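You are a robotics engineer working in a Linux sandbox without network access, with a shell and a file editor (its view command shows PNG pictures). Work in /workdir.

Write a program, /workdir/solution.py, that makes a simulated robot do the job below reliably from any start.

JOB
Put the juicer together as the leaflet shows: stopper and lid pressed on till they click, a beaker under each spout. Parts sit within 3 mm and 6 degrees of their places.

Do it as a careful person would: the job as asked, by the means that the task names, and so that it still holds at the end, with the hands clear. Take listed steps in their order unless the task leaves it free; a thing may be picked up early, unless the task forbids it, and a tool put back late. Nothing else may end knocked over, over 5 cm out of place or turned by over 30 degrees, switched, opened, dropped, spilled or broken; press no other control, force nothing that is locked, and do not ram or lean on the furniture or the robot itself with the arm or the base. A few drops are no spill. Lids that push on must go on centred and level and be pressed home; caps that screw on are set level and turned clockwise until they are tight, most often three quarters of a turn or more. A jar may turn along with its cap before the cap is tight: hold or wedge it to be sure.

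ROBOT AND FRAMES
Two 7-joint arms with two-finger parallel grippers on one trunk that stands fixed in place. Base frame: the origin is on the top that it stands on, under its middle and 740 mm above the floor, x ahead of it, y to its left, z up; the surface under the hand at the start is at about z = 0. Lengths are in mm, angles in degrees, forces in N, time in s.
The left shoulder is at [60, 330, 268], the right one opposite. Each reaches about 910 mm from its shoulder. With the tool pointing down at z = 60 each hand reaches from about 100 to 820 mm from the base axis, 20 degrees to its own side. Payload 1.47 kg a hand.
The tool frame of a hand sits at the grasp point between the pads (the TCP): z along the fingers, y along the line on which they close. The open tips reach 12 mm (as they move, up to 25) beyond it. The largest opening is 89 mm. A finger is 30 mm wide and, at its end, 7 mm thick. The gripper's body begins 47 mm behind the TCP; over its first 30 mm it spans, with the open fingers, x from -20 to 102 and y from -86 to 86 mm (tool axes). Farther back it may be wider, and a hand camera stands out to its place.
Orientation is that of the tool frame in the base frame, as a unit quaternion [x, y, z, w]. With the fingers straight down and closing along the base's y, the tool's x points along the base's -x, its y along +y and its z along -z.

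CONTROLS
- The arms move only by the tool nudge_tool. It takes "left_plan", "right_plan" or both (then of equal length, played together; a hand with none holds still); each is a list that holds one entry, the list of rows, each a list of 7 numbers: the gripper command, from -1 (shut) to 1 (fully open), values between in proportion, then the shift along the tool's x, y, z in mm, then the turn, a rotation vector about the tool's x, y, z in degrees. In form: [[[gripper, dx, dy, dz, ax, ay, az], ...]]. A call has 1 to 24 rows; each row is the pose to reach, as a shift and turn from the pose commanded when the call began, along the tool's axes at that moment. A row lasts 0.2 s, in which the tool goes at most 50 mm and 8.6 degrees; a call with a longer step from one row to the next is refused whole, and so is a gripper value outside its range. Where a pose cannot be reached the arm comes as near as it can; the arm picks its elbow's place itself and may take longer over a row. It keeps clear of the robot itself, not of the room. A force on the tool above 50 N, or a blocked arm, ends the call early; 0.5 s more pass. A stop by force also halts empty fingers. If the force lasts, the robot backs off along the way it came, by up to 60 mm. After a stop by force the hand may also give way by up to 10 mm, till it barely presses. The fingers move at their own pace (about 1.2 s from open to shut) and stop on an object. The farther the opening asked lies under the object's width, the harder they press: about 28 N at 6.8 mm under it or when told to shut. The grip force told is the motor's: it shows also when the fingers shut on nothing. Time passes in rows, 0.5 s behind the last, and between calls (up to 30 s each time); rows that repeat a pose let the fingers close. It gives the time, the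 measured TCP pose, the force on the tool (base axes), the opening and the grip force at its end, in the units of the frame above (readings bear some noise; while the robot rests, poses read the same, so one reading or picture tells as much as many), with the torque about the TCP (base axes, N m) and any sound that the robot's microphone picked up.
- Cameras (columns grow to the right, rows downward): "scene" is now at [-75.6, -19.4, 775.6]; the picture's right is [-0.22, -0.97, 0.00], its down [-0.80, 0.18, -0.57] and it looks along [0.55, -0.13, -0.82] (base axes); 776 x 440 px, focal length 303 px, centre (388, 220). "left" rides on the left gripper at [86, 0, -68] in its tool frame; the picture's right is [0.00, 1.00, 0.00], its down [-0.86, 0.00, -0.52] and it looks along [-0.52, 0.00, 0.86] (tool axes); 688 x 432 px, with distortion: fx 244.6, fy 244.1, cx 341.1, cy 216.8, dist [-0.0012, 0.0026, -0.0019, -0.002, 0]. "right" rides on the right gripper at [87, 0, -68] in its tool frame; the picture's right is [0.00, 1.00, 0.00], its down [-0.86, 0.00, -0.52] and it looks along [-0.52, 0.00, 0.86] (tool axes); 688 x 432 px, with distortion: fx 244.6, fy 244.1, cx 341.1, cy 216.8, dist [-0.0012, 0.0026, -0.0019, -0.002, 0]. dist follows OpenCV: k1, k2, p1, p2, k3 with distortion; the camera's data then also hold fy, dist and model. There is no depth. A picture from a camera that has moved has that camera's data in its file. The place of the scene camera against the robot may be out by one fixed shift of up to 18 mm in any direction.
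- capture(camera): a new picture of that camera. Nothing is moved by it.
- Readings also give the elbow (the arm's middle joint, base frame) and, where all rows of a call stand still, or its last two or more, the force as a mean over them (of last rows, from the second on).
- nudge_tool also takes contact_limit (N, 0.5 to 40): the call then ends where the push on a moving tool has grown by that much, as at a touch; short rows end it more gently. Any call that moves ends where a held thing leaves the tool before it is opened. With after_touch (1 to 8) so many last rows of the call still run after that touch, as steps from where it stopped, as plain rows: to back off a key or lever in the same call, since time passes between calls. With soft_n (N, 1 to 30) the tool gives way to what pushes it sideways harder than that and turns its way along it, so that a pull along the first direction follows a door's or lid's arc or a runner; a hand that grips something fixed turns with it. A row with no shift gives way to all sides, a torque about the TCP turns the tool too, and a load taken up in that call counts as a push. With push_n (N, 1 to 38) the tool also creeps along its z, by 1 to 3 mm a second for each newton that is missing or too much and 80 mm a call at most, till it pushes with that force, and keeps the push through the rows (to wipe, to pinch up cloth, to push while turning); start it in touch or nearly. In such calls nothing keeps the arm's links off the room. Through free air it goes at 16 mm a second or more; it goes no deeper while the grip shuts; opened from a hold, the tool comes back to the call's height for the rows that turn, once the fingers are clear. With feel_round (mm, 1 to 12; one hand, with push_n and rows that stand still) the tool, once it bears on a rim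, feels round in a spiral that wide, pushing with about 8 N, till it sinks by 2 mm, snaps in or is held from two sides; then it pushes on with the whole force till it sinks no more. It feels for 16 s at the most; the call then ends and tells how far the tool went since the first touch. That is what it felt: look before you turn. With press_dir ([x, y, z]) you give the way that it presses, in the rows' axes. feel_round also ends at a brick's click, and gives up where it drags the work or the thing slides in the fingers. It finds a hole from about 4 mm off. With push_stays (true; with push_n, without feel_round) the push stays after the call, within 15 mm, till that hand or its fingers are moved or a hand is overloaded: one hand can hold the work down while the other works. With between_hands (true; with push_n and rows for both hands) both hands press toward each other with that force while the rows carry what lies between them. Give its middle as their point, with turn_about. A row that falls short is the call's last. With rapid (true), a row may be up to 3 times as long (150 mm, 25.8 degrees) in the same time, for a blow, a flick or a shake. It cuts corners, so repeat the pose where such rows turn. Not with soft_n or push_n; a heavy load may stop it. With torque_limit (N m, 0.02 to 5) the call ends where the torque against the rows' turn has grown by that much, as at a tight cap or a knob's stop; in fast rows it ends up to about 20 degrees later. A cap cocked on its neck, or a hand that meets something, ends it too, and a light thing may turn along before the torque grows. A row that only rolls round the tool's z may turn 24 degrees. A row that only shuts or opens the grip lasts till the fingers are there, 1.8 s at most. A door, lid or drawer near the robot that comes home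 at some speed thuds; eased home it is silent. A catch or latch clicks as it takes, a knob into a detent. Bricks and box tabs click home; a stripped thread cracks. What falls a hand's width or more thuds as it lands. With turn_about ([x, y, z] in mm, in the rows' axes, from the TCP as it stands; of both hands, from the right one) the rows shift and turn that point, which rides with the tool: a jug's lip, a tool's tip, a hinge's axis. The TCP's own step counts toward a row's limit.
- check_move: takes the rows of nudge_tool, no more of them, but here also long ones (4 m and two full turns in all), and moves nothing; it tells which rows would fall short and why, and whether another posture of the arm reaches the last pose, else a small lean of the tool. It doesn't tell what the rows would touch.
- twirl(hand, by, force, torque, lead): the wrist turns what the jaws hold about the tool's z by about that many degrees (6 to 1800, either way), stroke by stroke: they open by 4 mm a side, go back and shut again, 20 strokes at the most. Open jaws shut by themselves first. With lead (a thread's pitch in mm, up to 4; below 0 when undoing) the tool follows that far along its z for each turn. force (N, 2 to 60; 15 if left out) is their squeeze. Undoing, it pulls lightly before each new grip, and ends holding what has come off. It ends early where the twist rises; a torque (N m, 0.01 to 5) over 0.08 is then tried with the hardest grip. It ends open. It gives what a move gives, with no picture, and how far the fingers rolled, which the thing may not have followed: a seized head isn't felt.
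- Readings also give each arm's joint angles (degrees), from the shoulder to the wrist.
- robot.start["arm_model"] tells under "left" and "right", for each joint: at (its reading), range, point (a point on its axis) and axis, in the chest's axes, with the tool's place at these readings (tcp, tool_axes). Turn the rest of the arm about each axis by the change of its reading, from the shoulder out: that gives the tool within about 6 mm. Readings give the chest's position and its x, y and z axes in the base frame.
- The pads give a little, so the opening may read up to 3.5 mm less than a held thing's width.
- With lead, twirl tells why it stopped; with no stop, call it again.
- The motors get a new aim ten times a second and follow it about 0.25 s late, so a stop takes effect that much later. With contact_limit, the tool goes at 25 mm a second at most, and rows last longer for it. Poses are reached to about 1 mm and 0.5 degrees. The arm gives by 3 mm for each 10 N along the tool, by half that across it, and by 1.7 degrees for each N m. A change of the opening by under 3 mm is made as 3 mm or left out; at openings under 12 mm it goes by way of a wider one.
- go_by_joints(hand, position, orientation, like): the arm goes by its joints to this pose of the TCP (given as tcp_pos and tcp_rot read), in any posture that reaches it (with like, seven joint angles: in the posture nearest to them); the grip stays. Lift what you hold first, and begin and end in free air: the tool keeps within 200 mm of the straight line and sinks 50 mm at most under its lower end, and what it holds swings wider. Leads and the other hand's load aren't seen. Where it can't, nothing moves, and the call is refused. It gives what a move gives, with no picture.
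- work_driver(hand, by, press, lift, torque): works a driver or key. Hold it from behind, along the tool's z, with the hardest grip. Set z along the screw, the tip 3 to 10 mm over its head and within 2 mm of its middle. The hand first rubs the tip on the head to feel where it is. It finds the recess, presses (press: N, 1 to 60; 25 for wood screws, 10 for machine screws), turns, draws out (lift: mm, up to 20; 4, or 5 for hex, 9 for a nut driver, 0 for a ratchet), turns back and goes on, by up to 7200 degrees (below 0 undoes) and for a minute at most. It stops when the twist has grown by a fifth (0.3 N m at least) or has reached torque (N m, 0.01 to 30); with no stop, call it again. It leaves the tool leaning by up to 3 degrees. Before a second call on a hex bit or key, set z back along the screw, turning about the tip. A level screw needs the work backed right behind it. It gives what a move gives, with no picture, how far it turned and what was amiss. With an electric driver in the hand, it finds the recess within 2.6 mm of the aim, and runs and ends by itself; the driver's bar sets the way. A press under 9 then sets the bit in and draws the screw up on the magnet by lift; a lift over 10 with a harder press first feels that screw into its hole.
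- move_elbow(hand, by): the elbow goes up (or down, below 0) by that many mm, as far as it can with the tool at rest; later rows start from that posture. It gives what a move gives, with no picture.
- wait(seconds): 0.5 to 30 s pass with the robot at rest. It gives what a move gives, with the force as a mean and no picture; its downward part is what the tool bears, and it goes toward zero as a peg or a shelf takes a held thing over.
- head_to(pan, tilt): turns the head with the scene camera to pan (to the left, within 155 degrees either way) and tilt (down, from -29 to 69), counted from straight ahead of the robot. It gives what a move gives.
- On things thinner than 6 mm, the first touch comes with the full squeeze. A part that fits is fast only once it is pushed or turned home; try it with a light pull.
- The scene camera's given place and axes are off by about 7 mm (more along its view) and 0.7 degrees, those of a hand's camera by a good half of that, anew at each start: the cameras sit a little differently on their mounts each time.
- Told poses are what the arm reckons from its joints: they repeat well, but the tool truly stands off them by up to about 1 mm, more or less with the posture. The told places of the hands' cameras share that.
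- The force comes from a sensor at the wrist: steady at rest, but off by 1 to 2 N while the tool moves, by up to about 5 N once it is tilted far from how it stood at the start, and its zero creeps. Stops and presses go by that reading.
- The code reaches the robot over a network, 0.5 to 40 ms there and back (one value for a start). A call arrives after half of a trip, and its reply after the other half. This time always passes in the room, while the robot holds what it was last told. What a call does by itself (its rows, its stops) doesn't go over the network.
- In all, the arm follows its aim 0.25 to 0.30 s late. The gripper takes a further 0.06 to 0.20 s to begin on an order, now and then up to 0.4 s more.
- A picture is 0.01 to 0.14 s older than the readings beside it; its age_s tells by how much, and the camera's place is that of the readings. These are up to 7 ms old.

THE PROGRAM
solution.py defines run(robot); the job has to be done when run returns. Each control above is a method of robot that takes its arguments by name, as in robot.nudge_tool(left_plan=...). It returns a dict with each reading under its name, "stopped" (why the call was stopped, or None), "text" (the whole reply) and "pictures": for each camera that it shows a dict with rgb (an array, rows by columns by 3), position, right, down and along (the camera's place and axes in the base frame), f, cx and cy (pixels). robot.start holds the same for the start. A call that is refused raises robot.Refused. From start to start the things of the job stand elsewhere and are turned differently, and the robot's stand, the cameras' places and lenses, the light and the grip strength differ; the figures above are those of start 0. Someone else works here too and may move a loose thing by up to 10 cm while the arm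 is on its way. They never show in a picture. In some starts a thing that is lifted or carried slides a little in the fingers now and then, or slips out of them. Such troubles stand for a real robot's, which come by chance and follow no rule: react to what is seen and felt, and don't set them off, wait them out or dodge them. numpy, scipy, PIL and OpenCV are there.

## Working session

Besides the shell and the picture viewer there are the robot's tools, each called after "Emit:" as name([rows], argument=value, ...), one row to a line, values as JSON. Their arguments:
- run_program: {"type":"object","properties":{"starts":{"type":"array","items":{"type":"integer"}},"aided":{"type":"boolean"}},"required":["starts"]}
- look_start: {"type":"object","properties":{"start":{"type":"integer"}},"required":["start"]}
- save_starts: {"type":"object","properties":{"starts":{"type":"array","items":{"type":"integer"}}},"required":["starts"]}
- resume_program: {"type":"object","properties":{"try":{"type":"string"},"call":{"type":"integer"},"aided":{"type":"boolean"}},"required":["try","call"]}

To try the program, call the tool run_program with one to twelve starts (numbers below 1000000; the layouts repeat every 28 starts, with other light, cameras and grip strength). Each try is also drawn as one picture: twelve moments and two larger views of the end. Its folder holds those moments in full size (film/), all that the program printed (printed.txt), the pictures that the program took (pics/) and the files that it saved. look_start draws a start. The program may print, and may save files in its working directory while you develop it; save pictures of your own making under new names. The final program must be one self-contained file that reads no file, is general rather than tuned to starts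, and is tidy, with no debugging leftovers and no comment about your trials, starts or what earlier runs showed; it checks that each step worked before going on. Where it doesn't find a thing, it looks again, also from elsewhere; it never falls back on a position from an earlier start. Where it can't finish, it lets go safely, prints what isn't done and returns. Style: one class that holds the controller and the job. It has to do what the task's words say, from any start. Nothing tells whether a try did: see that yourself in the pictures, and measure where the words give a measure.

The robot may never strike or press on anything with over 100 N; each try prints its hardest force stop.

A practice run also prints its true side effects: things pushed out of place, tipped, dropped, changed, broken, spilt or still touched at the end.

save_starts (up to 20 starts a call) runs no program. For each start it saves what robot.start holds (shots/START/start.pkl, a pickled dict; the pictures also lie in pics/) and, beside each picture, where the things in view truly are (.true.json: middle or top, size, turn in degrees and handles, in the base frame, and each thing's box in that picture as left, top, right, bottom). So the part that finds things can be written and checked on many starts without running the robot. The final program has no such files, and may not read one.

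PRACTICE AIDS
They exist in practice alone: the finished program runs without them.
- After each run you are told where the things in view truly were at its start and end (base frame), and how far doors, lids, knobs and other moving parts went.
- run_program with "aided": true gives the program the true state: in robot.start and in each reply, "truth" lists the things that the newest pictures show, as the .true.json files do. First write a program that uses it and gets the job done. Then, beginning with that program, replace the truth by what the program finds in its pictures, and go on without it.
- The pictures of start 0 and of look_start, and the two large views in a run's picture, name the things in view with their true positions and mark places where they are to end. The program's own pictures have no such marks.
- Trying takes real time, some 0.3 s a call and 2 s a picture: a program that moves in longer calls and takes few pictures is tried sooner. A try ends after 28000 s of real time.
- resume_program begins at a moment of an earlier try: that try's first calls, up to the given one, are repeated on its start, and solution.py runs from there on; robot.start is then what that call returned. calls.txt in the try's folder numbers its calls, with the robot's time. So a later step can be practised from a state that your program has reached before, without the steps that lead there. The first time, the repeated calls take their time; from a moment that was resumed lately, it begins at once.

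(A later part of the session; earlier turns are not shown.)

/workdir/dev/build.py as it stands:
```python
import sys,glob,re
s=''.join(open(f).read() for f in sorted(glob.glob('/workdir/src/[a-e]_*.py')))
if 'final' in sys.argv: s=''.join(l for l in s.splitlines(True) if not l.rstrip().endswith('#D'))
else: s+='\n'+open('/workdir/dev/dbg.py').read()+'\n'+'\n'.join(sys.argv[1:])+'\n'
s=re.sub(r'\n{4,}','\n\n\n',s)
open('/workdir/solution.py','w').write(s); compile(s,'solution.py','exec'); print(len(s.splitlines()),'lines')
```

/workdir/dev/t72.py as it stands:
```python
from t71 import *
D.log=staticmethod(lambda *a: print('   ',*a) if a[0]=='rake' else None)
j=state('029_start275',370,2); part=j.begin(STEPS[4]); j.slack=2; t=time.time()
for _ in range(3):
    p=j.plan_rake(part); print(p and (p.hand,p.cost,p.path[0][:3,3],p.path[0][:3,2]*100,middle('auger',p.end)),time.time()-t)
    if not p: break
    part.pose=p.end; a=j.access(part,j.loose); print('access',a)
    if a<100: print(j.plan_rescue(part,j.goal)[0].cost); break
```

```bash
cd /workdir; sed -n 740,1124p src/d_job.py
```

```text
    def still_there(self, part, planned):
        """Looks at a part that the hand is coming for. If it is not where it was, backs out and finds it."""
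        picture = self.look(self.hand)
        seen = self.track(picture, part, doubt(part), 6)
        moved = twist(inverse(planned) @ part.pose)
        if seen is not False and norm(moved[:3]) < 8 and norm(moved[3:]) < 8:
            return True
        self.back_out()
        if not seen:
            self.find_again(part, picture)
        return False

    def take(self, part, hand, index):
        """Takes a part with a grasp. Gives False if it does not stand where the grasp was chosen."""
        grip, planned, options = part.grip, part.pose, grasps(part)
        grasp, pinch = options.tools[index], options.pinches[index]
        _, (way_out,), (way_in,) = self.rate_ways(hand, part, planned[None], inverse(grasp)[None], pinch[None],
                                                  self.pick_rise(part.kind, planned), grip.come)
        self.travel(hand, pose(way_in[5]) @ planned @ grasp, grip.come)
        for stage in ((5, 3), (3, 1, 0)):
            if not self.still_there(part, planned):
                return False
            if not self.feel_along(hand, pose(way_in[list(stage)]) @ part.pose @ grasp):
                self.fail(planned @ grasp, f'the fingers met something on their way to the {part.kind}')
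        self.grip(hand, 0)
        if abs(self.gap(hand) - grip.width) > max(3.5, 0.1 * grip.width):
            self.grip(hand, min(max(grip.come, self.gap(hand) + 10), WIDE))
            self.fail(planned @ grasp, f'the fingers did not close on the {part.kind}')
        self.learn_held(part, hand, inverse(grasp), pinch)
        part.pressed = False
        if not self.leave(hand, self.aim[hand], way_out):
            self.fail(planned @ grasp, f'the {part.kind} did not come away')
        return True

    def holding_at(self, goal, turn):
        """The tool's pose with the held part at a goal, turned so about its axis."""
        swing = SWINGS.get(self.held.part.kind, 0) * goal.final * self.held.pinch[:2, 3]
        return parting(goal) @ upright(yaw=turn) @ upright(*-swing) @ inverse(self.held.place)

    def carry_over(self, goal):
        """Brings the held part over a goal. Gives its turn there, the way in and the way out."""
        hand, part = self.held.hand, self.held.part
        turns = np.arange(0, 360, period(part))
        places, pinches = (np.tile(frame, (len(turns), 1, 1)) for frame in (self.held.place, self.held.pinch))
        for self.slack in SLACKS:
            cost, ways_in, ways_back = self.rate_ways(hand, part, parting(goal) @ upright(yaw=turns), places,
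                                                      pinches, goal.rise, part.grip.leave)
            best = cost.argmin()
            D.log('carry', part.kind, round(cost.min(), 1), 'turn', turns[best], ways_in[best, 3], ways_back[best, 3])  #D
            if cost[best] < UNFIT:
                self.travel(hand, pose(ways_in[best, 5]) @ self.holding_at(goal, turns[best]), 0)
                return turns[best], ways_in[best], ways_back[best]
        raise RuntimeError(f'the {part.kind} cannot be set down there as it sits in the fingers')

    def line_up(self, goal):
        """Looks at the held part and its goal, and moves till the one hovers right over the other."""
        hand, chosen = self.held.hand, None
        for _ in range(8):
            picture = self.look(hand)
            self.check_hold()
            self.see_held(picture)
            if chosen:
                if goal.final and self.see_juicer(picture) and goal.support is not self.base:
                    self.track(picture, goal.support, RIDING, 1)
                target = pose(chosen[1][5]) @ self.holding_at(goal, chosen[0])
                change = twist(inverse(self.aim[hand]) @ target)
                if norm(change[:3]) < 15 and norm(change[3:]) < 8:
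                    if self.glide(hand, target) and norm(change[:3]) < 4 and norm(change[3:]) < 2.5:
                        return chosen
                    continue
            chosen = self.carry_over(goal)
        raise RuntimeError(f'the {self.held.part.kind} does not come to rest over its place')

    def lower(self, goal, home, way):
        """Lowers the held part along a way till it rests, and presses a stopper in. Gives whether it is home."""
        hand, part = self.held.hand, self.held.part
        proud = SNAP_TRAVEL.get(part.kind, 0) * goal.final
        way = way - seat(goal)[:3, 1] * DODGE * (part.kind == 'lid' and goal.final)
        if (self.feel_along(hand, pose([*way, (0, 0, proud + 6)]) @ home)
                and self.feel_along(hand, [home], 1.5, 4) and not goal.drop):
            self.feel_along(hand, [raised(home, -6)], 1.5, 4)
        self.check_hold()
        short = self.tool(hand)[:3, 3] - home[:3, 3]
        D.log('set', part.kind, 'short', short, self.reading[hand + '_contact_force'])  #D
        if norm(short[:2]) > 4 or not -4.5 < short[2] < proud + 5.5:
            return part.clicked
        if part.kind == 'stopper' and goal.final:
            self.press(hand, part, 30)
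            return part.clicked or -5 < self.tool(hand)[2, 3] - home[2, 3] < 3
        return True

    def set_down(self, goal):
        """Brings the held part to a goal, feels it go home, and lets go. If it catches, it is tried a little aside."""
        hand, part, tries, felt = self.held.hand, self.held.part, list(TRIES), np.zeros(2)
        while tries:
            aside = tries.pop(np.argmax(tries @ felt))
            turn, way_in, way_out = self.line_up(goal)
            home = pose((*aside, 0)) @ self.holding_at(goal, turn)
            if self.lower(goal, home, way_in[[5, 3] if any(aside) else [3]]):
                break
            caught = self.force(hand)
            self.back_out()
            felt += (caught - self.force(hand))[:2]
        else:
            self.fail(home, f'the {part.kind} does not go into its place')
        self.grip(hand, part.grip.leave)
        self.held = None
        put(part, seat(goal) @ upright(yaw=turn))
        self.leave(hand, self.aim[hand], way_out)

    def press(self, hand, part, most):
        """Pushes down in small steps till a part clicks or the force has grown by so much, and eases off."""
        rest, start = self.force(hand)[2], self.aim[hand]
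        for depth in np.arange(2, 40, 2):
            if part.clicked or self.force(hand)[2] - rest > most or self.tool(hand)[2, 3] < start[2, 3] - 12:
                break
            self.glide(hand, raised(start, -depth))
            D.log('  press', self.tool(hand)[2, 3].round(1), round(self.force(hand)[2] - rest, 1))  #D
        self.glide(hand, raised(start, self.tool(hand)[2, 3] - start[2, 3]), 6)

    def press_on(self, part):
        """Presses a part home with the finger tips, in its middle."""
        opening, top, headings = PRESSES[part.kind]
        tools = part.pose @ tool_pose((0, 0, top + tip_reach(opening)), headings)
        paths = raised(tools[:, None], np.linspace(3, 75, 4))
        cost = self.either_hand(paths, hand_points(opening), self.things())
        side, best = np.unravel_index(cost.argmin(), cost.shape)
        if cost.min() >= UNFIT:
            raise RuntimeError(f'no hand reaches the {part.kind} to press it')
        self.travel(list(HANDS)[side], paths[best, -1], opening)
        part.pressed = True
        if self.feel_along(self.hand, [raised(tools[best], 8)]):
            self.glide(self.hand, raised(tools[best], -5), 1.5, touch=4)
            D.log('press_on', round(self.tool(self.hand)[2, 3] - tools[best, 2, 3], 1))  #D
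            self.press(self.hand, part, 36)
        self.back_out()

    def push(self, part, push):
        """Pushes a thing as planned. Gives False if it or the juicer does not stand where it was."""
        before, planned = self.base.pose, part.pose
        self.travel(push.hand, push.path[-1], push.how.opening)
        self.see_juicer(self.look(push.hand))
        if norm(carry(self.base.pose @ inverse(before), push.end[None, :3, 3])[0] - push.end[:3, 3]) > 6:
            return False
        if not self.still_there(part, planned):
            return False
        put(self.base, before)
        self.origins.setdefault(part.kind, planned)
        hand, force = push.hand, push.how.force
        done = self.feel_along(hand, push.path[[4, 2]]) and self.feel_along(hand, push.path[:1], 3, force)
        if done and part is self.base:                  # the arm gives way under that load
            way = (push.path[0] - push.path[2])[:3, 3]
            behind = (self.aim[hand] - self.tool(hand))[:3, 3] @ way / (way @ way)
            self.glide(hand, pose(way * behind) @ push.path[0], 3, force / 2)
        put(part, push.end if done else planned)
        self.back_out()
        if not done and part is not self.base:
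            self.fail(push.path[0], f'the hand met something while pushing the {part.kind}')
        return True

    def push_in(self, part, push):
        """Pushes a beaker most of the way, measures it, and pushes on in the same way by what is left."""
        way = (push.end - part.pose)[:3, 3]
        short = pose(-way * min(0.5, 12 / norm(way)))
        push.path[0], push.end = short @ push.path[0], short @ push.end
        if not (self.push(part, push) and self.measure(part, self.views_of(part, 2))):
            return False
        left = (seat(self.goal) - part.pose)[:3, 3] * (1, 1, 0)
        if left @ way < norm(way) or norm((part.pose - push.end)[:2, 3]) > 6:
            return True
        push.path[0], push.end = pose(left) @ push.path[0], seat(self.goal)
        return self.push(part, push)

    def recover(self):
        """After a failed step: backs out, sets down what is still held, and finds the part again."""
        self.back_out()
        for stop in self.free_spots(self.held.part, self.tool(self.hand)[:2, 3]) if self.held else ():
            if self.held and self.holds():
                try:
                    self.set_down(stop)
                except RuntimeError:
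                    self.back_out()
        if self.held:
            self.let_go()
        if any(part is self.part for part in self.loose):
            self.find_again(self.part)

    def let_go(self):
        """Opens the fingers where the hand is, after lowering what they hold till it stands on something."""
        hand, part = self.held.hand, self.held.part
        if self.holds():
            self.feel_along(hand, [raised(self.aim[hand], -self.aim[hand][2, 3])])
        self.grip(hand, min(self.gap(hand) + 14, WIDE))
        frame = self.tool(hand) @ self.held.place
        self.held = None
        put(part, upright(*middle(part.kind, frame)[:2], 0, yaw_of(frame)))
        self.back_out()

    # ------------------------------------------------------------ the steps

    def begin(self, step):
        """Sets a step's goal, and its part: the loose one of that kind that is nearest."""
        kind, support, offset, rise = step
        while not (self.base and any(part.kind == kind for part in self.loose)):
            if self.tours >= 6:
                raise RuntimeError(f'the {kind if self.base else "base"} is not to be seen')
            self.survey()
        support = next(thing for thing in self.things() if thing.kind == support)
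        self.goal = Record(support=support, offset=offset, rise=rise, drop=LET_DOWN.get(kind, 0), final=True)
        self.part = min((part for part in self.loose if part.kind == kind),
                        key=lambda part: norm(part.pose[:2, 3] - seat(self.goal)[:2, 3]))
        return self.part

    def is_home(self, part, limit):
        error = inverse(seat(self.goal)) @ part.pose
        turn = wrap(yaw_of(error)) * (PERIOD.get(part.kind) == 360)
        return norm(error[:2, 3]) < limit and abs(error[2, 3]) < limit + 0.5 and tilt_of(error) < 4 and abs(turn) < 5

    def measure(self, part, pictures):
        """Measures how a part that was let go stands to the juicer. Gives whether the pictures show that."""
        standing, places = on_table(part.kind, part.pose), []
        for picture in pictures:
            if (self.see_juicer(picture) or not standing) and self.track(picture, part, doubt(part), 5):
                places.append(inverse(self.base.pose) @ part.pose)
        if places:
            places[-1][:3, 3] = np.mean([place[:3, 3] for place in places], 0)
            put(part, self.base.pose @ places[-1])
        D.measured(self, part, places)  #D
        return bool(places)

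    def bring(self, part):
        """Brings a part to its goal or nearer to it. Gives whether it should now be there."""
        self.handled, left = True, (seat(self.goal) - part.pose)[:3, 3]
        near = part.kind == 'beaker' and norm(left) < 120 and tilt_of(part.pose) < 5
        if near:
            push = self.plan_push(part, part.pose[:3, 3])
            D.log('push', push.hand, round(push.cost, 1), left[:2])  #D
            if push.cost < UNFIT:
                return self.push_in(part, push)
        for self.slack in SLACKS[:2]:
            grasp, goal = (self.plan_rescue if has_fallen(part) else self.plan)(part, self.goal)
            if grasp.cost < UNFIT:
                break
        else:
            if self.goal.final and (self.unblock(part) or self.rake(part)):
                return False
            raise RuntimeError(f'no hand can bring the {part.kind} to its place')
        part.grip = grasp.grip
        if not self.take(part, grasp.hand, grasp.index):
            return False
        if near and goal.final and norm(left) < 6:      # a small shift is truest from where the hand found it
            goal = table_goal(upright(*part.pose[:2, 3] + left[:2]))
        self.set_down(goal)
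        if has_fallen(part):
            self.find_again(part)
            return False
        return goal.final or part.kind == 'beaker'

    def access(self, part, loose, frame=None):
        """The least cost of taking a part in any way, if the loose things were these and it had that pose."""
        kept, self.loose, costs = self.loose, loose, []
        for part.grip in grips_for(part):
            costs.append(self.taking_costs(part, part.pose if frame is None else frame).min())
        self.loose = kept
        return min(costs)

    def built_in(self, part):
        """Whether the juicer, as it will stand when a part is wanted, leaves a hand much less room for it."""
        built = assembled(self.base.pose, part.kind)[1:]
        later = [thing for thing in self.loose if all(thing.kind != other.kind for other in built)] + built
        return self.access(part, self.loose) < min(self.access(part, later) - 25, UNFIT)

    def put_aside(self, parts):
        """Takes the first of some parts to a free spot. Gives whether there was one."""
        for part in parts:
            for stop in self.free_spots(part, MIDDLE):
                D.log('put aside', part.kind)  #D
                self.part, self.goal = part, stop
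                self.bring(part)
                return True
        return False

    def unblock(self, part):
        """Takes away a part that keeps the hands from another. Gives whether there was one."""
        others = [other for other in without(self.loose, part, *self.holders()) if apart(other, part) < 250]
        return self.access(part, self.loose) >= UNFIT and self.put_aside(
            other for other in others if self.access(part, without(self.loose, other)) < UNFIT)

    def rake(self, part):
        """Pushes a part out of a corner in which the hands cannot deal with it. Gives whether there was a way."""
        cornered = has_fallen(part) or (on_table(part.kind, part.pose) and self.access(part, self.loose) >= UNFIT)
        push = cornered and self.plan_rake(part)
        if push and self.push(part, push):
            self.find_again(part)
        return bool(push)

    def make_room(self):
        """Moves the holder or the base if a beaker would have no room, or a part that the juicer would box in.

        Gives whether anything was to be moved.
        """
        for holder in self.holders():
            push = self.plan_shove(holder)
            if push and push.cost < UNFIT:
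                self.part, self.goal = holder, table_goal(push.end)
                self.push(holder, push)
                return True
        push = self.tours < 3 and self.plan_shift()
        if push:
            if self.push(self.base, push):
                self.survey()
            return True
        return self.put_aside(part for part in without(self.loose, self.part, *self.holders())
                              if apart(part, self.base) < 450 and self.built_in(part))

    def attempt(self, step, number):
        """One go at a step. Gives whether the part is then in its place."""
        part, self.slack = self.begin(step), 0
        if number < 6 and not self.placed and self.make_room():
            return False
        limit = min(0.1 * number, 1) + (1.5 if part.kind == 'beaker' else 2.5)
        if not part.clicked and (part.pressed or not self.is_home(part, limit)):
            if (number and self.unblock(part)) or not self.bring(part):
                return False
        if not (part.clicked or (part.kind != 'beaker' and self.measure(part, [self.look(self.hand)]))
                or self.measure(part, self.views_of(part, 2))):
            self.find_again(part)
            return False
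        for _ in range(2):
            if part.kind in SNAP_TRAVEL and not part.clicked and self.is_home(part, limit + 2.5):
                self.press_on(part)
        if not (part.clicked if part.kind in SNAP_TRAVEL else self.is_home(part, limit)):
            return False
        self.loose = without(self.loose, part)
        self.placed[step] = part
        if part.kind != 'beaker':
            put(part, upright(*seat(self.goal)[:3, 3], yaw_of(part.pose)))
            self.base.riders.append(part)
        return True

    def do_step(self, step):
        """Tries a step till it is done. Gives whether it is."""
        troubled = False
        for number in range(20):
            try:
                if troubled:
                    self.recover()
                troubled = False
                if self.attempt(step, number):
                    D.stage(self, step[0])  #D
                    return True
            except RuntimeError as trouble:
                print(f'{step[0]}: {trouble}')
                D.trouble(self, trouble)  #D
                troubled = True
        return False

    def check_beakers(self):
        """Looks at the beakers in turn, till one is still in its place after the other was last moved."""
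        for step in STEPS[-2:] * 3:
            self.loose.append(self.placed.pop(step))
            put(self.loose[-1], self.base.pose @ pose(step[2]))
            self.handled = False
            if not (self.do_step(step) and self.handled):
                break

    def run(self):
        """Does the steps in their order and leaves the hands clear."""
        if all(self.do_step(step) for step in STEPS):
            self.check_beakers()
        done = len(self.placed) == len(STEPS)
        print('The juicer is put together.' if done else
              'Not done: ' + ', '.join(step[0] for step in STEPS if step not in self.placed))
        try:
            self.back_out()
            if self.held:
                self.recover()
            for hand in (self.hand, OTHER[self.hand]):
                self.park(hand)
        except RuntimeError as trouble:
            print(f'The hands are not parked: {trouble}')


def run(robot):
    JuicerJob(robot).run()
```

```bash
cd /workdir/dev; OMP_NUM_THREADS=1 timeout 400 python3 t72.py
```

```text
    rake auger [(143, 35, 'left', array([ 5., 30.])), (139, 71, 'right', array([12., 69.])), (132, 22, 'right', array([-5., 30.])), (103, 60, 'left', array([-12.,  69.])), (126, 16, 'right', array([-15.,  26.])), (179, 55, 'right', array([-35.,  61.])), (119, 29, 'left', array([  5., -30.])), (133, 43, 'left', array([ 15., -26.])), (72, 54, 'left', array([ 35., -61.])), (141, 50, 'left', array([ 23., -19.])), (151, 71, 'left', array([ 54., -45.]))]
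('left', 54.28978164090123, array([189., 367.,  41.]), array([-13., -48., -87.]), array([216., 303.,  32.])) 9.911214113235474
access 40.79045491866411
72.75587910550509
```

```bash
cd /workdir/dev; (OMP_NUM_THREADS=1 timeout 500 python3 t8.py 0 7 > /tmp/t8a.txt 2>&1 &) ; OMP_NUM_THREADS=1 timeout 500 python3 t8.py 2 22 > /tmp/t8b.txt 2>&1; sleep 5; tail -n 12 /tmp/t8a.txt /tmp/t8b.txt | cut -c1-250; cd ..; python3 dev/build.py "MAXFAIL=12"
```

```text
==> /tmp/t8a.txt <==
0 R SHOVEr9[-40.   0.] T132 SHIFTr3[ 17. -41.] T3 bowl:r1/-15 stop:r5/0 cage:r7/0 stra:r7/0 auge:r1/-15 lid:r0/0 push:r1/0 beak:r1/-15>PUSHr3 beak:r5/-30 83s

==> /tmp/t8b.txt <==
2 R T341 SHIFTr36[ 42. -12.] T28 bowl:r1/-15 stop:r5/0 cage:r7/0 stra:r7/0 auge:r0/0 lid:r0/0 push:r1/0 beak:r5/-30 beak:r0/-15>PUSHr29 63s
22 R SHOVEr10[-40.   0.] T7 EARLY stopper6[340. -20.] bowl:r0/0 stop:r5/0 cage:r7/0 stra:r7/0 auge:r0/0 lid:r1/0 push:r1/0 beak:r11/-30 beak:r12/-30 25s
2238 lines
```

Emit:
run_program(starts=[280,281,282,283,284,285,286,287,288,289,290,291])

```text
start 280: the program ran to its end; ended at 884 s after 501 calls; force stops 1, the hardest at 50 N; side effects: none; picture: runs/030_start280/film.png
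truly, at the start (base frame, mm): juicer base middle [522.0, -141.0, 99.0], turned 73.0 degrees; juicer bowl middle [226.0, -372.0, 31.0], turned 111.0 degrees; wiper cage middle [278.0, 41.0, 36.0], turned 115.0 degrees; strainer middle [456.0, 32.0, 43.0], turned -160.0 degrees; auger middle [265.0, 278.0, 49.0], turned -114.0 degrees; pusher middle [419.0, 176.0, 39.0], turned -171.0 degrees; beaker middle [415.0, 293.0, 50.0], turned -172.0 degrees; beaker middle [246.0, -569.0, 50.0], turned 116.0 degrees; spout stopper middle [370.0, -198.0, 13.0], turned 141.0 degrees; juicer lid middle [487.0, -452.0, 58.0], turned 139.0 degrees; stopper holder middle [483.0, -290.0, 8.0], turned -90.0 degrees; empty carrot pouch middle [293.0, 370.0, 60.0], turned 0.0 degrees; empty kale pouch middle [428.0, 370.0, 60.0], turned 0.0 degrees; leaflet middle [642.0, 200.0, 133.0], turned -90.0 degrees
truly, at the end (base frame, mm): juicer base middle [527.0, -149.0, 99.0], turned 74.0 degrees; juicer bowl middle [525.0, -145.0, 149.0], turned 74.0 degrees; wiper cage middle [532.0, -150.0, 159.0], turned 73.0 degrees; strainer middle [531.0, -150.0, 166.0], turned 19.0 degrees; auger middle [532.0, -150.0, 172.0], turned -40.0 degrees; pusher middle [556.0, -158.0, 268.0], turned 160.0 degrees; beaker middle [563.0, -42.0, 50.0], turned -39.0 degrees; beaker middle [501.0, -260.0, 50.0], turned 25.0 degrees; spout stopper middle [556.0, -67.0, 161.0], turned -115.0 degrees; juicer lid middle [526.0, -149.0, 232.0], turned 74.0 degrees; small croquette middle [223.0, -792.0, 17.0], turned -90.0 degrees; blue bridge middle [240.0, 695.0, 5.0], turned -90.0 degrees; short divider middle [329.0, -860.0, 27.0], turned -90.0 degrees; filling stand middle [357.0, 695.0, 71.0], turned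 -90.0 degrees; chicken bite middle [223.0, -861.0, 20.0], turned -90.0 degrees; small croquette middle [143.0, -792.0, 17.0], turned -90.0 degrees
The juicer is put together.

start 281: the program ran to its end; ended at 670 s after 445 calls; force stops 0; side effects: none; picture: runs/030_start281/film.png
truly, at the start (base frame, mm): juicer base middle [410.0, -253.0, 99.0], turned 72.0 degrees; juicer bowl middle [129.0, -498.0, 31.0], turned 7.0 degrees; wiper cage middle [79.0, -151.0, 36.0], turned 29.0 degrees; strainer middle [381.0, -42.0, 43.0], turned 43.0 degrees; auger middle [222.0, 179.0, 49.0], turned 85.0 degrees; pusher middle [356.0, 88.0, 39.0], turned 131.0 degrees; beaker middle [484.0, 140.0, 50.0], turned 101.0 degrees; beaker middle [392.0, -611.0, 50.0], turned -90.0 degrees; spout stopper middle [299.0, -428.0, 13.0], turned -120.0 degrees; juicer lid middle [510.0, -518.0, 58.0], turned -6.0 degrees; leaflet middle [649.0, 89.0, 133.0], turned -91.0 degrees; small croquette middle [222.0, -892.0, 17.0], turned -90.0 degrees; small croquette middle [142.0, -892.0, 17.0], turned -90.0 degrees; chicken bite middle [223.0, -961.0, 20.0], turned -90.0 degrees; empty kale pouch middle [428.0, 270.0, 60.0], turned 0.0 degrees; short divider middle [329.0, -960.0, 27.0], turned -90.0 degrees
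truly, at the end (base frame, mm): juicer base middle [410.0, -253.0, 99.0], turned 71.0 degrees; juicer bowl middle [409.0, -250.0, 149.0], turned 72.0 degrees; wiper cage middle [416.0, -254.0, 159.0], turned 72.0 degrees; strainer middle [416.0, -254.0, 166.0], turned 9.0 degrees; auger middle [416.0, -254.0, 172.0], turned -121.0 degrees; pusher middle [442.0, -262.0, 269.0], turned -62.0 degrees; beaker middle [450.0, -148.0, 50.0], turned -23.0 degrees; beaker middle [380.0, -362.0, 50.0], turned -19.0 degrees; spout stopper middle [443.0, -172.0, 161.0], turned 47.0 degrees; juicer lid middle [411.0, -253.0, 233.0], turned 73.0 degrees; small croquette middle [222.0, -892.0, 17.0], turned -90.0 degrees; filling stand middle [357.0, 595.0, 71.0], turned -90.0 degrees; small croquette middle [142.0, -892.0, 17.0], turned -90.0 degrees
The juicer is put together.

start 282: the program ran to its end; ended at 734 s after 472 calls; force stops 0; side effects: none; picture: runs/030_start282/film.png
truly, at the start (base frame, mm): juicer base middle [189.0, -142.0, 99.0], turned -16.0 degrees; juicer bowl middle [226.0, -458.0, 31.0], turned 174.0 degrees; wiper cage middle [299.0, 34.0, 36.0], turned -85.0 degrees; strainer middle [432.0, 22.0, 43.0], turned 87.0 degrees; auger middle [168.0, 71.0, 49.0], turned 100.0 degrees; pusher middle [379.0, 134.0, 39.0], turned 87.0 degrees; beaker middle [600.0, -219.0, 50.0], turned -103.0 degrees; beaker middle [336.0, -706.0, 50.0], turned 156.0 degrees; spout stopper middle [351.0, -287.0, 13.0], turned -53.0 degrees; juicer lid middle [614.0, -460.0, 58.0], turned 26.0 degrees; stopper holder middle [483.0, -390.0, 8.0], turned -90.0 degrees; leaflet middle [644.0, 125.0, 133.0], turned -90.0 degrees; empty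 kale pouch middle [428.0, 270.0, 60.0], turned 0.0 degrees
truly, at the end (base frame, mm): juicer base middle [232.0, -151.0, 99.0], turned -14.0 degrees; juicer bowl middle [235.0, -149.0, 149.0], turned -15.0 degrees; wiper cage middle [230.0, -155.0, 159.0], turned -14.0 degrees; strainer middle [230.0, -155.0, 166.0], turned -63.0 degrees; auger middle [231.0, -156.0, 172.0], turned 85.0 degrees; pusher middle [225.0, -180.0, 268.0], turned 28.0 degrees; beaker middle [122.0, -128.0, 50.0], turned -169.0 degrees; juicer lid middle [231.0, -150.0, 232.0], turned -14.0 degrees; small croquette middle [223.0, -892.0, 17.0], turned -90.0 degrees; blue bridge middle [240.0, 595.0, 5.0], turned -90.0 degrees; filling stand middle [357.0, 595.0, 71.0], turned -90.0 degrees; small croquette middle [143.0, -892.0, 17.0], turned -90.0 degrees
The juicer is put together.

start 283: the program ran to its end; ended at 640 s after 423 calls; force stops 0; side effects: none; picture: runs/030_start283/film.png
truly, at the start (base frame, mm): juicer base middle [261.0, -169.0, 99.0], turned 34.0 degrees; juicer bowl middle [130.0, -503.0, 31.0], turned 5.0 degrees; wiper cage middle [305.0, 77.0, 36.0], turned 9.0 degrees; strainer middle [460.0, -171.0, 43.0], turned 91.0 degrees; auger middle [8.0, 132.0, 49.0], turned -118.0 degrees; pusher middle [128.0, -4.0, 39.0], turned 6.0 degrees; beaker middle [364.0, 191.0, 50.0], turned -5.0 degrees; beaker middle [411.0, -638.0, 50.0], turned 39.0 degrees; spout stopper middle [369.0, -330.0, 13.0], turned -60.0 degrees; juicer lid middle [568.0, -419.0, 58.0], turned -136.0 degrees; leaflet middle [602.0, 120.0, 133.0], turned -90.0 degrees; stopper holder middle [433.0, -340.0, 8.0], turned -90.0 degrees; empty kale pouch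 middle [378.0, 320.0, 60.0], turned 0.0 degrees; empty carrot pouch middle [243.0, 320.0, 60.0], turned 0.0 degrees
truly, at the end (base frame, mm): juicer base middle [261.0, -169.0, 99.0], turned 34.0 degrees; juicer bowl middle [262.0, -166.0, 149.0], turned 33.0 degrees; wiper cage middle [263.0, -174.0, 159.0], turned 32.0 degrees; strainer middle [265.0, -174.0, 166.0], turned -177.0 degrees; auger middle [263.0, -173.0, 172.0], turned -84.0 degrees; pusher middle [278.0, -195.0, 268.0], turned -170.0 degrees; beaker middle [358.0, -111.0, 50.0], turned -168.0 degrees; beaker middle [170.0, -236.0, 50.0], turned 6.0 degrees; spout stopper middle [336.0, -126.0, 161.0], turned -28.0 degrees; juicer lid middle [261.0, -169.0, 232.0], turned 34.0 degrees; filling stand middle [307.0, 645.0, 71.0], turned -90.0 degrees; small croquette middle [173.0, -842.0, 17.0], turned -90.0 degrees; short divider middle [279.0, -910.0, 27.0], turned -90.0 degrees; blue bridge middle [190.0, 645.0, 5.0], turned -90.0 degrees; long divider middle [327.0, -910.0, 27.0], turned -90.0 degrees; chicken bite middle [173.0, -911.0, 20.0], turned -90.0 degrees
The juicer is put together.

start 284: the program ran to its end; ended at 781 s after 491 calls; force stops 0; side effects: none; picture: runs/030_start284/film.png
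truly, at the start (base frame, mm): juicer base middle [337.0, -330.0, 99.0], turned -178.0 degrees; juicer bowl middle [216.0, -561.0, 31.0], turned 89.0 degrees; wiper cage middle [145.0, 2.0, 36.0], turned -45.0 degrees; strainer middle [442.0, -28.0, 43.0], turned -149.0 degrees; auger middle [210.0, 184.0, 49.0], turned -141.0 degrees; pusher middle [359.0, 181.0, 39.0], turned 62.0 degrees; beaker middle [475.0, 103.0, 50.0], turned -74.0 degrees; beaker middle [408.0, -688.0, 50.0], turned 131.0 degrees; spout stopper middle [486.0, -281.0, 13.0], turned 110.0 degrees; juicer lid middle [452.0, -529.0, 58.0], turned -89.0 degrees; leaflet middle [638.0, 116.0, 133.0], turned -88.0 degrees; small croquette middle [222.0, -892.0, 17.0], turned -90.0 degrees; empty kale pouch middle [428.0, 270.0, 60.0], turned 0.0 degrees; small croquette middle [142.0, -892.0, 17.0], turned -90.0 degrees; empty carrot pouch middle [293.0, 270.0, 60.0], turned 0.0 degrees; short divider middle [329.0, -960.0, 27.0], turned -90.0 degrees
truly, at the end (base frame, mm): juicer base middle [337.0, -330.0, 99.0], turned -178.0 degrees; juicer bowl middle [334.0, -332.0, 149.0], turned -178.0 degrees; pusher middle [335.0, -298.0, 269.0], turned 47.0 degrees; beaker middle [448.0, -321.0, 50.0], turned 139.0 degrees; beaker middle [224.0, -327.0, 50.0], turned 23.0 degrees; spout stopper middle [250.0, -327.0, 161.0], turned 147.0 degrees; juicer lid middle [337.0, -330.0, 233.0], turned -178.0 degrees; small croquette middle [222.0, -892.0, 17.0], turned -90.0 degrees; filling stand middle [357.0, 595.0, 71.0], turned -90.0 degrees; small croquette middle [142.0, -892.0, 17.0], turned -90.0 degrees
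beaker: the right arm did not get there: stopped (right hand): the held thing left the tool; the commanded pose is now the measured one
The juicer is put together.

start 285: the program ran to its end; ended at 653 s after 437 calls; force stops 0; side effects: none; picture: runs/030_start285/film.png
truly, at the start (base frame, mm): juicer base middle [240.0, 62.0, 99.0], turned 130.0 degrees; juicer bowl middle [231.0, -180.0, 31.0], turned 29.0 degrees; wiper cage middle [238.0, 257.0, 36.0], turned -5.0 degrees; strainer middle [457.0, 142.0, 43.0], turned 22.0 degrees; auger middle [269.0, 412.0, 49.0], turned -68.0 degrees; pusher middle [374.0, 256.0, 39.0], turned -4.0 degrees; beaker middle [464.0, 258.0, 50.0], turned -91.0 degrees; beaker middle [662.0, -52.0, 50.0], turned 26.0 degrees; spout stopper middle [512.0, 9.0, 13.0], turned -26.0 degrees; juicer lid middle [572.0, -319.0, 58.0], turned 123.0 degrees; empty kale pouch middle [428.0, 520.0, 60.0], turned 0.0 degrees; empty carrot pouch middle [293.0, 520.0, 60.0], turned 0.0 degrees; empty carrot pouch middle [428.0, 605.0, 60.0], turned 0.0 degrees; empty kale pouch middle [293.0, 605.0, 60.0], turned 0.0 degrees; stopper holder middle [483.0, -140.0, 8.0], turned -90.0 degrees; leaflet middle [640.0, 396.0, 133.0], turned -89.0 degrees
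truly, at the end (base frame, mm): juicer base middle [240.0, 62.0, 99.0], turned 130.0 degrees; juicer bowl middle [236.0, 62.0, 149.0], turned 130.0 degrees; pusher middle [264.0, 83.0, 269.0], turned -99.0 degrees; beaker middle [172.0, 152.0, 50.0], turned 109.0 degrees; beaker middle [314.0, -21.0, 50.0], turned 155.0 degrees; spout stopper middle [188.0, 132.0, 161.0], turned -91.0 degrees; juicer lid middle [239.0, 62.0, 233.0], turned 129.0 degrees; short divider middle [329.0, -710.0, 27.0], turned -90.0 degrees; chicken bite middle [223.0, -711.0, 20.0], turned -90.0 degrees; rice roll slice middle [223.0, -778.0, 16.0], turned -90.0 degrees; long divider middle [377.0, -710.0, 27.0], turned -90.0 degrees; chicken bite middle [143.0, -711.0, 20.0], turned -90.0 degrees; small croquette middle [222.0, -642.0, 17.0], turned -90.0 degrees; rice roll slice middle [143.0, -778.0, 16.0], turned -90.0 degrees; steel food tray middle [183.0, -710.0, 6.0], turned -90.0 degrees; divider holder middle [353.0, -710.0, 7.0], turned -90.0 degrees
The juicer is put together.

start 286: the program ran to its end; ended at 845 s after 572 calls; force stops 0; side effects: none; picture: runs/030_start286/film.png
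truly, at the start (base frame, mm): juicer base middle [220.0, 137.0, 99.0], turned 42.0 degrees; juicer bowl middle [208.0, -94.0, 31.0], turned -2.0 degrees; wiper cage middle [272.0, 320.0, 36.0], turned -90.0 degrees; strainer middle [460.0, 154.0, 43.0], turned -78.0 degrees; auger middle [233.0, 435.0, 49.0], turned 89.0 degrees; pusher middle [406.0, 336.0, 39.0], turned 51.0 degrees; beaker middle [478.0, 456.0, 50.0], turned -77.0 degrees; beaker middle [172.0, -245.0, 50.0], turned 129.0 degrees; spout stopper middle [411.0, -108.0, 13.0], turned -168.0 degrees; juicer lid middle [455.0, -219.0, 58.0], turned 88.0 degrees; empty carrot pouch middle [293.0, 570.0, 60.0], turned 0.0 degrees; empty kale pouch middle [428.0, 570.0, 60.0], turned 0.0 degrees; empty kale pouch middle [293.0, 655.0, 60.0], turned 0.0 degrees; empty carrot pouch middle [428.0, 655.0, 60.0], turned 0.0 degrees; stopper holder middle [483.0, -90.0, 8.0], turned -90.0 degrees; leaflet middle [639.0, 411.0, 133.0], turned -89.0 degrees
truly, at the end (base frame, mm): juicer base middle [220.0, 137.0, 99.0], turned 42.0 degrees; juicer bowl middle [221.0, 141.0, 149.0], turned 43.0 degrees; pusher middle [242.0, 114.0, 268.0], turned -42.0 degrees; beaker middle [306.0, 210.0, 50.0], turned 102.0 degrees; beaker middle [142.0, 58.0, 50.0], turned 25.0 degrees; juicer lid middle [220.0, 137.0, 232.0], turned 43.0 degrees; empty kale pouch middle [293.0, 655.0, 60.0], turned 0.0 degrees; rice roll slice middle [223.0, -728.0, 16.0], turned -90.0 degrees; short divider middle [329.0, -660.0, 27.0], turned -90.0 degrees; chicken bite middle [223.0, -661.0, 20.0], turned -90.0 degrees; rice roll slice middle [143.0, -728.0, 16.0], turned -90.0 degrees; long divider middle [377.0, -660.0, 27.0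], turned -90.0 degrees; chicken bite middle [143.0, -661.0, 20.0], turned -90.0 degrees; empty carrot pouch middle [428.0, 655.0, 60.0], turned 0.0 degrees; steel food tray middle [183.0, -660.0, 6.0], turned -90.0 degrees; small croquette middle [222.0, -592.0, 17.0], turned -90.0 degrees
stopper: the stopper does not come to rest over its place
The juicer is put together.

start 287: the program ran to its end; ended at 776 s after 387 calls; force stops 0; side effects: none; picture: runs/030_start287/film.png
truly, at the start (base frame, mm): juicer base middle [195.0, -492.0, 99.0], turned 126.0 degrees; juicer bowl middle [209.0, -785.0, 31.0], turned 120.0 degrees; wiper cage middle [252.0, -293.0, 36.0], turned 162.0 degrees; strainer middle [417.0, -345.0, 43.0], turned 143.0 degrees; auger middle [187.0, -104.0, 49.0], turned -75.0 degrees; pusher middle [375.0, -106.0, 39.0], turned -13.0 degrees; beaker middle [477.0, -146.0, 50.0], turned -162.0 degrees; beaker middle [301.0, -1025.0, 50.0], turned 89.0 degrees; spout stopper middle [452.0, -518.0, 13.0], turned -142.0 degrees; juicer lid middle [467.0, -835.0, 58.0], turned -112.0 degrees; empty carrot pouch middle [293.0, -30.0, 60.0], turned 0.0 degrees; empty kale pouch middle [293.0, 55.0, 60.0], turned 0.0 degrees; empty kale pouch middle [428.0, -30.0, 60.0], turned 0.0 degrees; empty carrot pouch middle [428.0, 55.0, 60.0], turned 0.0 degrees
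truly, at the end (base frame, mm): juicer base middle [195.0, -492.0, 99.0], turned 126.0 degrees; juicer bowl middle [190.0, -492.0, 149.0], turned 126.0 degrees; auger middle [198.0, -490.0, 172.0], turned 141.0 degrees; pusher middle [219.0, -474.0, 269.0], turned -52.0 degrees; beaker middle [477.0, -146.0, 50.0], turned -162.0 degrees; beaker middle [301.0, -1025.0, 50.0], turned 89.0 degrees; juicer lid middle [194.0, -493.0, 233.0], turned 127.0 degrees; empty kale pouch middle [428.0, -30.0, 60.0], turned 0.0 degrees; empty carrot pouch middle [428.0, 55.0, 60.0], turned 0.0 degrees; empty carrot pouch middle [293.0, -30.0, 60.0], turned 0.0 degrees; leaflet middle [641.0, -225.0, 133.0], turned -93.0 degrees; empty kale pouch middle [293.0, 55.0, 60.0], turned 0.0 degrees; thumb nut middle [483.0, 250.0, 10.0], turned -90.0 degrees
beaker: no hand can bring the beaker to its place
beaker: no hand can bring the beaker to its place
beaker: no hand can bring the beaker to its place
beaker: no hand can bring the beaker to its place
beaker: no hand can bring the beaker to its place
beaker: no hand can bring the beaker to its place
beaker: no hand can bring the beaker to its place
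beaker: no hand can bring the beaker to its place
beaker: no hand can bring the beaker to its place
beaker: no hand can bring the beaker to its place
beaker: no hand can bring the beaker to its place
beaker: no hand can bring the beaker to its place
beaker: no hand can bring the beaker to its place
ABORT too many troubles

start 288: the program ran to its end; ended at 748 s after 475 calls; force stops 0; side effects: none; picture: runs/030_start288/film.png
truly, at the start (base frame, mm): juicer base middle [245.0, 143.0, 99.0], turned -29.0 degrees; juicer bowl middle [277.0, -91.0, 31.0], turned -10.0 degrees; wiper cage middle [241.0, 324.0, 36.0], turned -95.0 degrees; strainer middle [461.0, 334.0, 43.0], turned 78.0 degrees; auger middle [302.0, 464.0, 49.0], turned -20.0 degrees; pusher middle [142.0, 429.0, 39.0], turned -83.0 degrees; beaker middle [437.0, 468.0, 50.0], turned -117.0 degrees; beaker middle [282.0, -283.0, 50.0], turned -67.0 degrees; spout stopper middle [444.0, -393.0, 13.0], turned 59.0 degrees; juicer lid middle [511.0, -230.0, 58.0], turned -42.0 degrees; empty kale pouch middle [293.0, 655.0, 60.0], turned 0.0 degrees; empty carrot pouch middle [293.0, 570.0, 60.0], turned 0.0 degrees; stopper holder middle [483.0, -90.0, 8.0], turned -90.0 degrees; empty carrot pouch middle [428.0, 655.0, 60.0], turned 0.0 degrees; blue bridge middle [240.0, 895.0, 5.0], turned -90.0 degrees; empty kale pouch middle [428.0, 570.0, 60.0], turned 0.0 degrees
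truly, at the end (base frame, mm): juicer base middle [286.0, 160.0, 99.0], turned -28.0 degrees; juicer bowl middle [289.0, 162.0, 149.0], turned -28.0 degrees; pusher middle [272.0, 132.0, 269.0], turned -35.0 degrees; beaker middle [184.0, 208.0, 50.0], turned -45.0 degrees; beaker middle [384.0, 103.0, 50.0], turned -126.0 degrees; spout stopper middle [360.0, 115.0, 161.0], turned 30.0 degrees; juicer lid middle [286.0, 161.0, 233.0], turned -27.0 degrees; empty kale pouch middle [293.0, 655.0, 60.0], turned 0.0 degrees; rice roll slice middle [223.0, -728.0, 16.0], turned -90.0 degrees; short divider middle [329.0, -660.0, 27.0], turned -90.0 degrees; chicken bite middle [223.0, -661.0, 20.0], turned -90.0 degrees; empty carrot pouch middle [293.0, 570.0, 60.0], turned 0.0 degrees; rice roll slice middle [143.0, -728.0, 16.0], turned -90.0 degrees; long divider middle [377.0, -660.0, 27.0], turned -90.0 degrees; chicken bite middle [143.0, -661.0, 20.0], turned -90.0 degrees; empty carrot pouch middle [428.0, 655.0, 60.0], turned 0.0 degrees
The juicer is put together.

start 289: the program ran to its end; ended at 505 s after 345 calls; force stops 0; side effects: none; picture: runs/030_start289/film.png
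truly, at the start (base frame, mm): juicer base middle [205.0, -160.0, 99.0], turned -64.0 degrees; juicer bowl middle [345.0, -410.0, 31.0], turned -96.0 degrees; wiper cage middle [290.0, 103.0, 36.0], turned -86.0 degrees; strainer middle [450.0, 30.0, 43.0], turned 89.0 degrees; auger middle [223.0, 231.0, 49.0], turned -160.0 degrees; pusher middle [158.0, 1.0, 39.0], turned 99.0 degrees; beaker middle [444.0, 293.0, 50.0], turned 5.0 degrees; beaker middle [450.0, -590.0, 50.0], turned 33.0 degrees; spout stopper middle [225.0, -379.0, 13.0], turned 30.0 degrees; juicer lid middle [497.0, -130.0, 58.0], turned -56.0 degrees; stopper holder middle [483.0, -290.0, 8.0], turned -90.0 degrees; leaflet middle [641.0, 206.0, 133.0], turned -92.0 degrees; empty kale pouch middle [428.0, 370.0, 60.0], turned 0.0 degrees; empty carrot pouch middle [293.0, 370.0, 60.0], turned 0.0 degrees; empty carrot pouch middle [428.0, 455.0, 60.0], turned 0.0 degrees; empty kale pouch middle [293.0, 455.0, 60.0], turned 0.0 degrees
truly, at the end (base frame, mm): juicer base middle [205.0, -160.0, 99.0], turned -64.0 degrees; juicer bowl middle [209.0, -161.0, 149.0], turned -64.0 degrees; wiper cage middle [201.0, -162.0, 159.0], turned -64.0 degrees; strainer middle [200.0, -162.0, 166.0], turned -35.0 degrees; auger middle [201.0, -162.0, 172.0], turned -180.0 degrees; pusher middle [177.0, -174.0, 268.0], turned 109.0 degrees; beaker middle [152.0, -60.0, 50.0], turned -78.0 degrees; beaker middle [250.0, -263.0, 50.0], turned 163.0 degrees; juicer lid middle [206.0, -160.0, 232.0], turned -65.0 degrees; small croquette middle [223.0, -792.0, 17.0], turned -90.0 degrees; blue bridge middle [240.0, 695.0, 5.0], turned -90.0 degrees; short divider middle [329.0, -860.0, 27.0], turned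 -90.0 degrees; chicken bite middle [223.0, -861.0, 20.0], turned -90.0 degrees; filling stand middle [357.0, 695.0, 71.0], turned -90.0 degrees; small croquette middle [143.0, -792.0, 17.0], turned -90.0 degrees; long divider middle [377.0, -860.0, 27.0], turned -90.0 degrees
The juicer is put together.

start 290: the program ran to its end; ended at 741 s after 465 calls; force stops 0; side effects: none; picture: runs/030_start290/film.png
truly, at the start (base frame, mm): juicer base middle [233.0, 81.0, 99.0], turned -152.0 degrees; juicer bowl middle [185.0, -159.0, 31.0], turned -178.0 degrees; wiper cage middle [245.0, 291.0, 36.0], turned -46.0 degrees; strainer middle [505.0, 103.0, 43.0], turned -44.0 degrees; auger middle [403.0, 311.0, 49.0], turned 150.0 degrees; pusher middle [282.0, 487.0, 39.0], turned 169.0 degrees; beaker middle [482.0, 437.0, 50.0], turned 25.0 degrees; beaker middle [271.0, -342.0, 50.0], turned 137.0 degrees; spout stopper middle [357.0, -92.0, 13.0], turned -1.0 degrees; juicer lid middle [420.0, -272.0, 58.0], turned -93.0 degrees; empty kale pouch middle [428.0, 570.0, 60.0], turned 0.0 degrees; leaflet middle [642.0, 400.0, 133.0], turned -90.0 degrees; empty carrot pouch middle [293.0, 570.0, 60.0], turned 0.0 degrees; empty carrot pouch middle [428.0, 655.0, 60.0], turned 0.0 degrees; empty kale pouch middle [293.0, 655.0, 60.0], turned 0.0 degrees; stopper holder middle [483.0, -90.0, 8.0], turned -90.0 degrees
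truly, at the end (base frame, mm): juicer base middle [233.0, 81.0, 99.0], turned -152.0 degrees; juicer bowl middle [231.0, 77.0, 149.0], turned -152.0 degrees; pusher middle [218.0, 108.0, 269.0], turned 68.0 degrees; beaker middle [329.0, 137.0, 50.0], turned 112.0 degrees; beaker middle [132.0, 32.0, 50.0], turned 2.0 degrees; spout stopper middle [153.0, 43.0, 161.0], turned 12.0 degrees; juicer lid middle [233.0, 80.0, 233.0], turned -152.0 degrees; empty kale pouch middle [293.0, 655.0, 60.0], turned 0.0 degrees; rice roll slice middle [223.0, -728.0, 16.0], turned -90.0 degrees; short divider middle [329.0, -660.0, 27.0], turned -90.0 degrees; chicken bite middle [223.0, -661.0, 20.0], turned -90.0 degrees; rice roll slice middle [143.0, -728.0, 16.0], turned -90.0 degrees; long divider middle [377.0, -660.0, 27.0], turned -90.0 degrees; chicken bite middle [143.0, -661.0, 20.0], turned -90.0 degrees; empty carrot pouch middle [428.0, 655.0, 60.0], turned 0.0 degrees; steel food tray middle [183.0, -660.0, 6.0], turned -90.0 degrees
strainer: the strainer did not come away
beaker: the beaker slipped out of the fingers
The juicer is put together.

start 291: the program ran to its end; ended at 585 s after 375 calls; force stops 0; side effects: none; picture: runs/030_start291/film.png
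truly, at the start (base frame, mm): juicer base middle [261.0, 49.0, 99.0], turned 102.0 degrees; juicer bowl middle [337.0, -257.0, 31.0], turned -89.0 degrees; wiper cage middle [296.0, 298.0, 36.0], turned -7.0 degrees; strainer middle [444.0, 300.0, 43.0], turned 114.0 degrees; auger middle [272.0, 416.0, 49.0], turned -12.0 degrees; pusher middle [369.0, 442.0, 39.0], turned 72.0 degrees; beaker middle [413.0, 139.0, 50.0], turned -85.0 degrees; beaker middle [499.0, -466.0, 50.0], turned -76.0 degrees; spout stopper middle [530.0, -1.0, 13.0], turned 170.0 degrees; juicer lid middle [613.0, -198.0, 58.0], turned -96.0 degrees; empty kale pouch middle [428.0, 520.0, 60.0], turned 0.0 degrees; empty carrot pouch middle [428.0, 605.0, 60.0], turned 0.0 degrees; empty carrot pouch middle [293.0, 520.0, 60.0], turned 0.0 degrees; empty kale pouch middle [293.0, 605.0, 60.0], turned 0.0 degrees; leaflet middle [643.0, 390.0, 133.0], turned -91.0 degrees; stopper holder middle [483.0, -140.0, 8.0], turned -90.0 degrees
truly, at the end (base frame, mm): juicer base middle [261.0, 49.0, 99.0], turned 102.0 degrees; juicer bowl middle [259.0, 51.0, 149.0], turned 103.0 degrees; pusher middle [292.0, 56.0, 268.0], turned -130.0 degrees; beaker middle [242.0, 159.0, 50.0], turned 62.0 degrees; beaker middle [291.0, -59.0, 50.0], turned 27.0 degrees; spout stopper middle [248.0, 135.0, 161.0], turned -128.0 degrees; juicer lid middle [262.0, 49.0, 232.0], turned 102.0 degrees; short divider middle [329.0, -710.0, 27.0], turned -90.0 degrees; empty kale pouch middle [293.0, 605.0, 60.0], turned 0.0 degrees; chicken bite middle [223.0, -711.0, 20.0], turned -90.0 degrees; rice roll slice middle [223.0, -778.0, 16.0], turned -90.0 degrees; long divider middle [377.0, -710.0, 27.0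], turned -90.0 degrees; chicken bite middle [143.0, -711.0, 20.0], turned -90.0 degrees; small croquette middle [222.0, -642.0, 17.0], turned -90.0 degrees; rice roll slice middle [143.0, -778.0, 16.0], turned -90.0 degrees; steel food tray middle [183.0, -710.0, 6.0], turned -90.0 degrees
The juicer is put together.
```

```bash
cd /workdir; grep -n -E "shift|plan beaker|push starts|surveyed|TROUBLE|trouble|stage|STAGE" runs/030_start287/dbg.txt | cut -c1-400 | head -60
```

```text
15:[30] shift 62 [(241, array([-22.6,  10.8])), (299, array([-39.7,  18.9])), (227, array([-24.1,   6.7])), (253, array([-42.4,  11.7])), (118, array([-24.9,   2.4])), (223, array([-43.8,   4.2])), (112, array([-24.9,  -2. ])), (111, array([-43.9,  -3.5])), (111, array([-24.2,  -6.3])), (112, array([-42.6, -11. ])), (111, array([-22.7, -10.4])), (112, array([-40. , -18.3])), (26, array([22.7, 10.4
32:[73] shift 251 [(464, array([-22.8,  10.8])), (720, array([-40.,  19.])), (438, array([-24.3,   6.7])), (628, array([-42.6,  11.8])), (404, array([-25.1,   2.4])), (531, array([-44. ,   4.2])), (366, array([-25.2,  -1.9])), (444, array([-44.1,  -3.4])), (195, array([10.5, 22.6])), (184, array([18.7, 39.8])), (317, array([ 6.4, 24.1])), (248, array([11.5, 42.4])), (354, array([ 2.1, 24.9])), (41
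156:[313] plan beaker taking [0. 2.] setting [216.1 214.9]
157:[313]   push starts []
159:[313] plan beaker taking [0. 2.] setting [213.7 223.1]
160:[313]   push starts []
162:[313] TROUBLE no hand can bring the beaker to its place
164:[321] plan beaker taking [0. 2.] setting [216.1 214.9]
165:[321]   push starts []
167:[321] plan beaker taking [0. 2.] setting [213.7 223.1]
168:[321]   push starts []
170:[321] TROUBLE no hand can bring the beaker to its place
172:[327] plan beaker taking [0. 2.] setting [216.1 214.9]
173:[327]   push starts []
175:[327] plan beaker taking [0. 2.] setting [213.7 223.1]
176:[327]   push starts []
178:[327] TROUBLE no hand can bring the beaker to its place
180:[333] plan beaker taking [0. 2.] setting [216.1 214.9]
181:[333]   push starts []
183:[333] plan beaker taking [0. 2.] setting [213.7 223.1]
184:[333]   push starts []
186:[333] TROUBLE no hand can bring the beaker to its place
188:[339] plan beaker taking [0. 2.] setting [216.1 214.9]
189:[339]   push starts []
191:[339] plan beaker taking [0. 2.] setting [213.7 223.1]
192:[339]   push starts []
194:[339] TROUBLE no hand can bring the beaker to its place
196:[345] plan beaker taking [0. 2.] setting [216.1 214.9]
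197:[345]   push starts []
199:[345] plan beaker taking [0. 2.] setting [213.7 223.1]
200:[345]   push starts []
202:[345] TROUBLE no hand can bring the beaker to its place
204:[351] plan beaker taking [0. 2.] setting [216.1 214.9]
205:[351]   push starts []
207:[351] plan beaker taking [0. 2.] setting [213.7 223.1]
208:[351]   push starts []
210:[351] TROUBLE no hand can bring the beaker to its place
212:[357] plan beaker taking [0. 2.] setting [216.1 214.9]
213:[357]   push starts []
215:[357] plan beaker taking [0. 2.] setting [213.7 223.1]
216:[357]   push starts []
218:[357] TROUBLE no hand can bring the beaker to its place
220:[363] plan beaker taking [0. 2.] setting [216.1 214.9]
221:[363]   push starts []
223:[363] plan beaker taking [0. 2.] setting [213.7 223.1]
224:[363]   push starts []
226:[363] TROUBLE no hand can bring the beaker to its place
228:[369] plan beaker taking [0. 2.] setting [216.1 214.9]
229:[369]   push starts []
231:[369] plan beaker taking [0. 2.] setting [213.7 223.1]
232:[369]   push starts []
234:[369] TROUBLE no hand can bring the beaker to its place
236:[375] plan beaker taking [0. 2.] setting [216.1 214.9]
237:[375]   push starts []
239:[375] plan beaker taking [0. 2.] setting [213.7 223.1]
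240:[375]   push starts []
242:[375] TROUBLE no hand can bring the beaker to its place
244:[381] plan beaker taking [0. 2.] setting [216.1 214.9]
245:[381]   push starts []
247:[381] plan beaker taking [0. 2.] setting [213.7 223.1]
```

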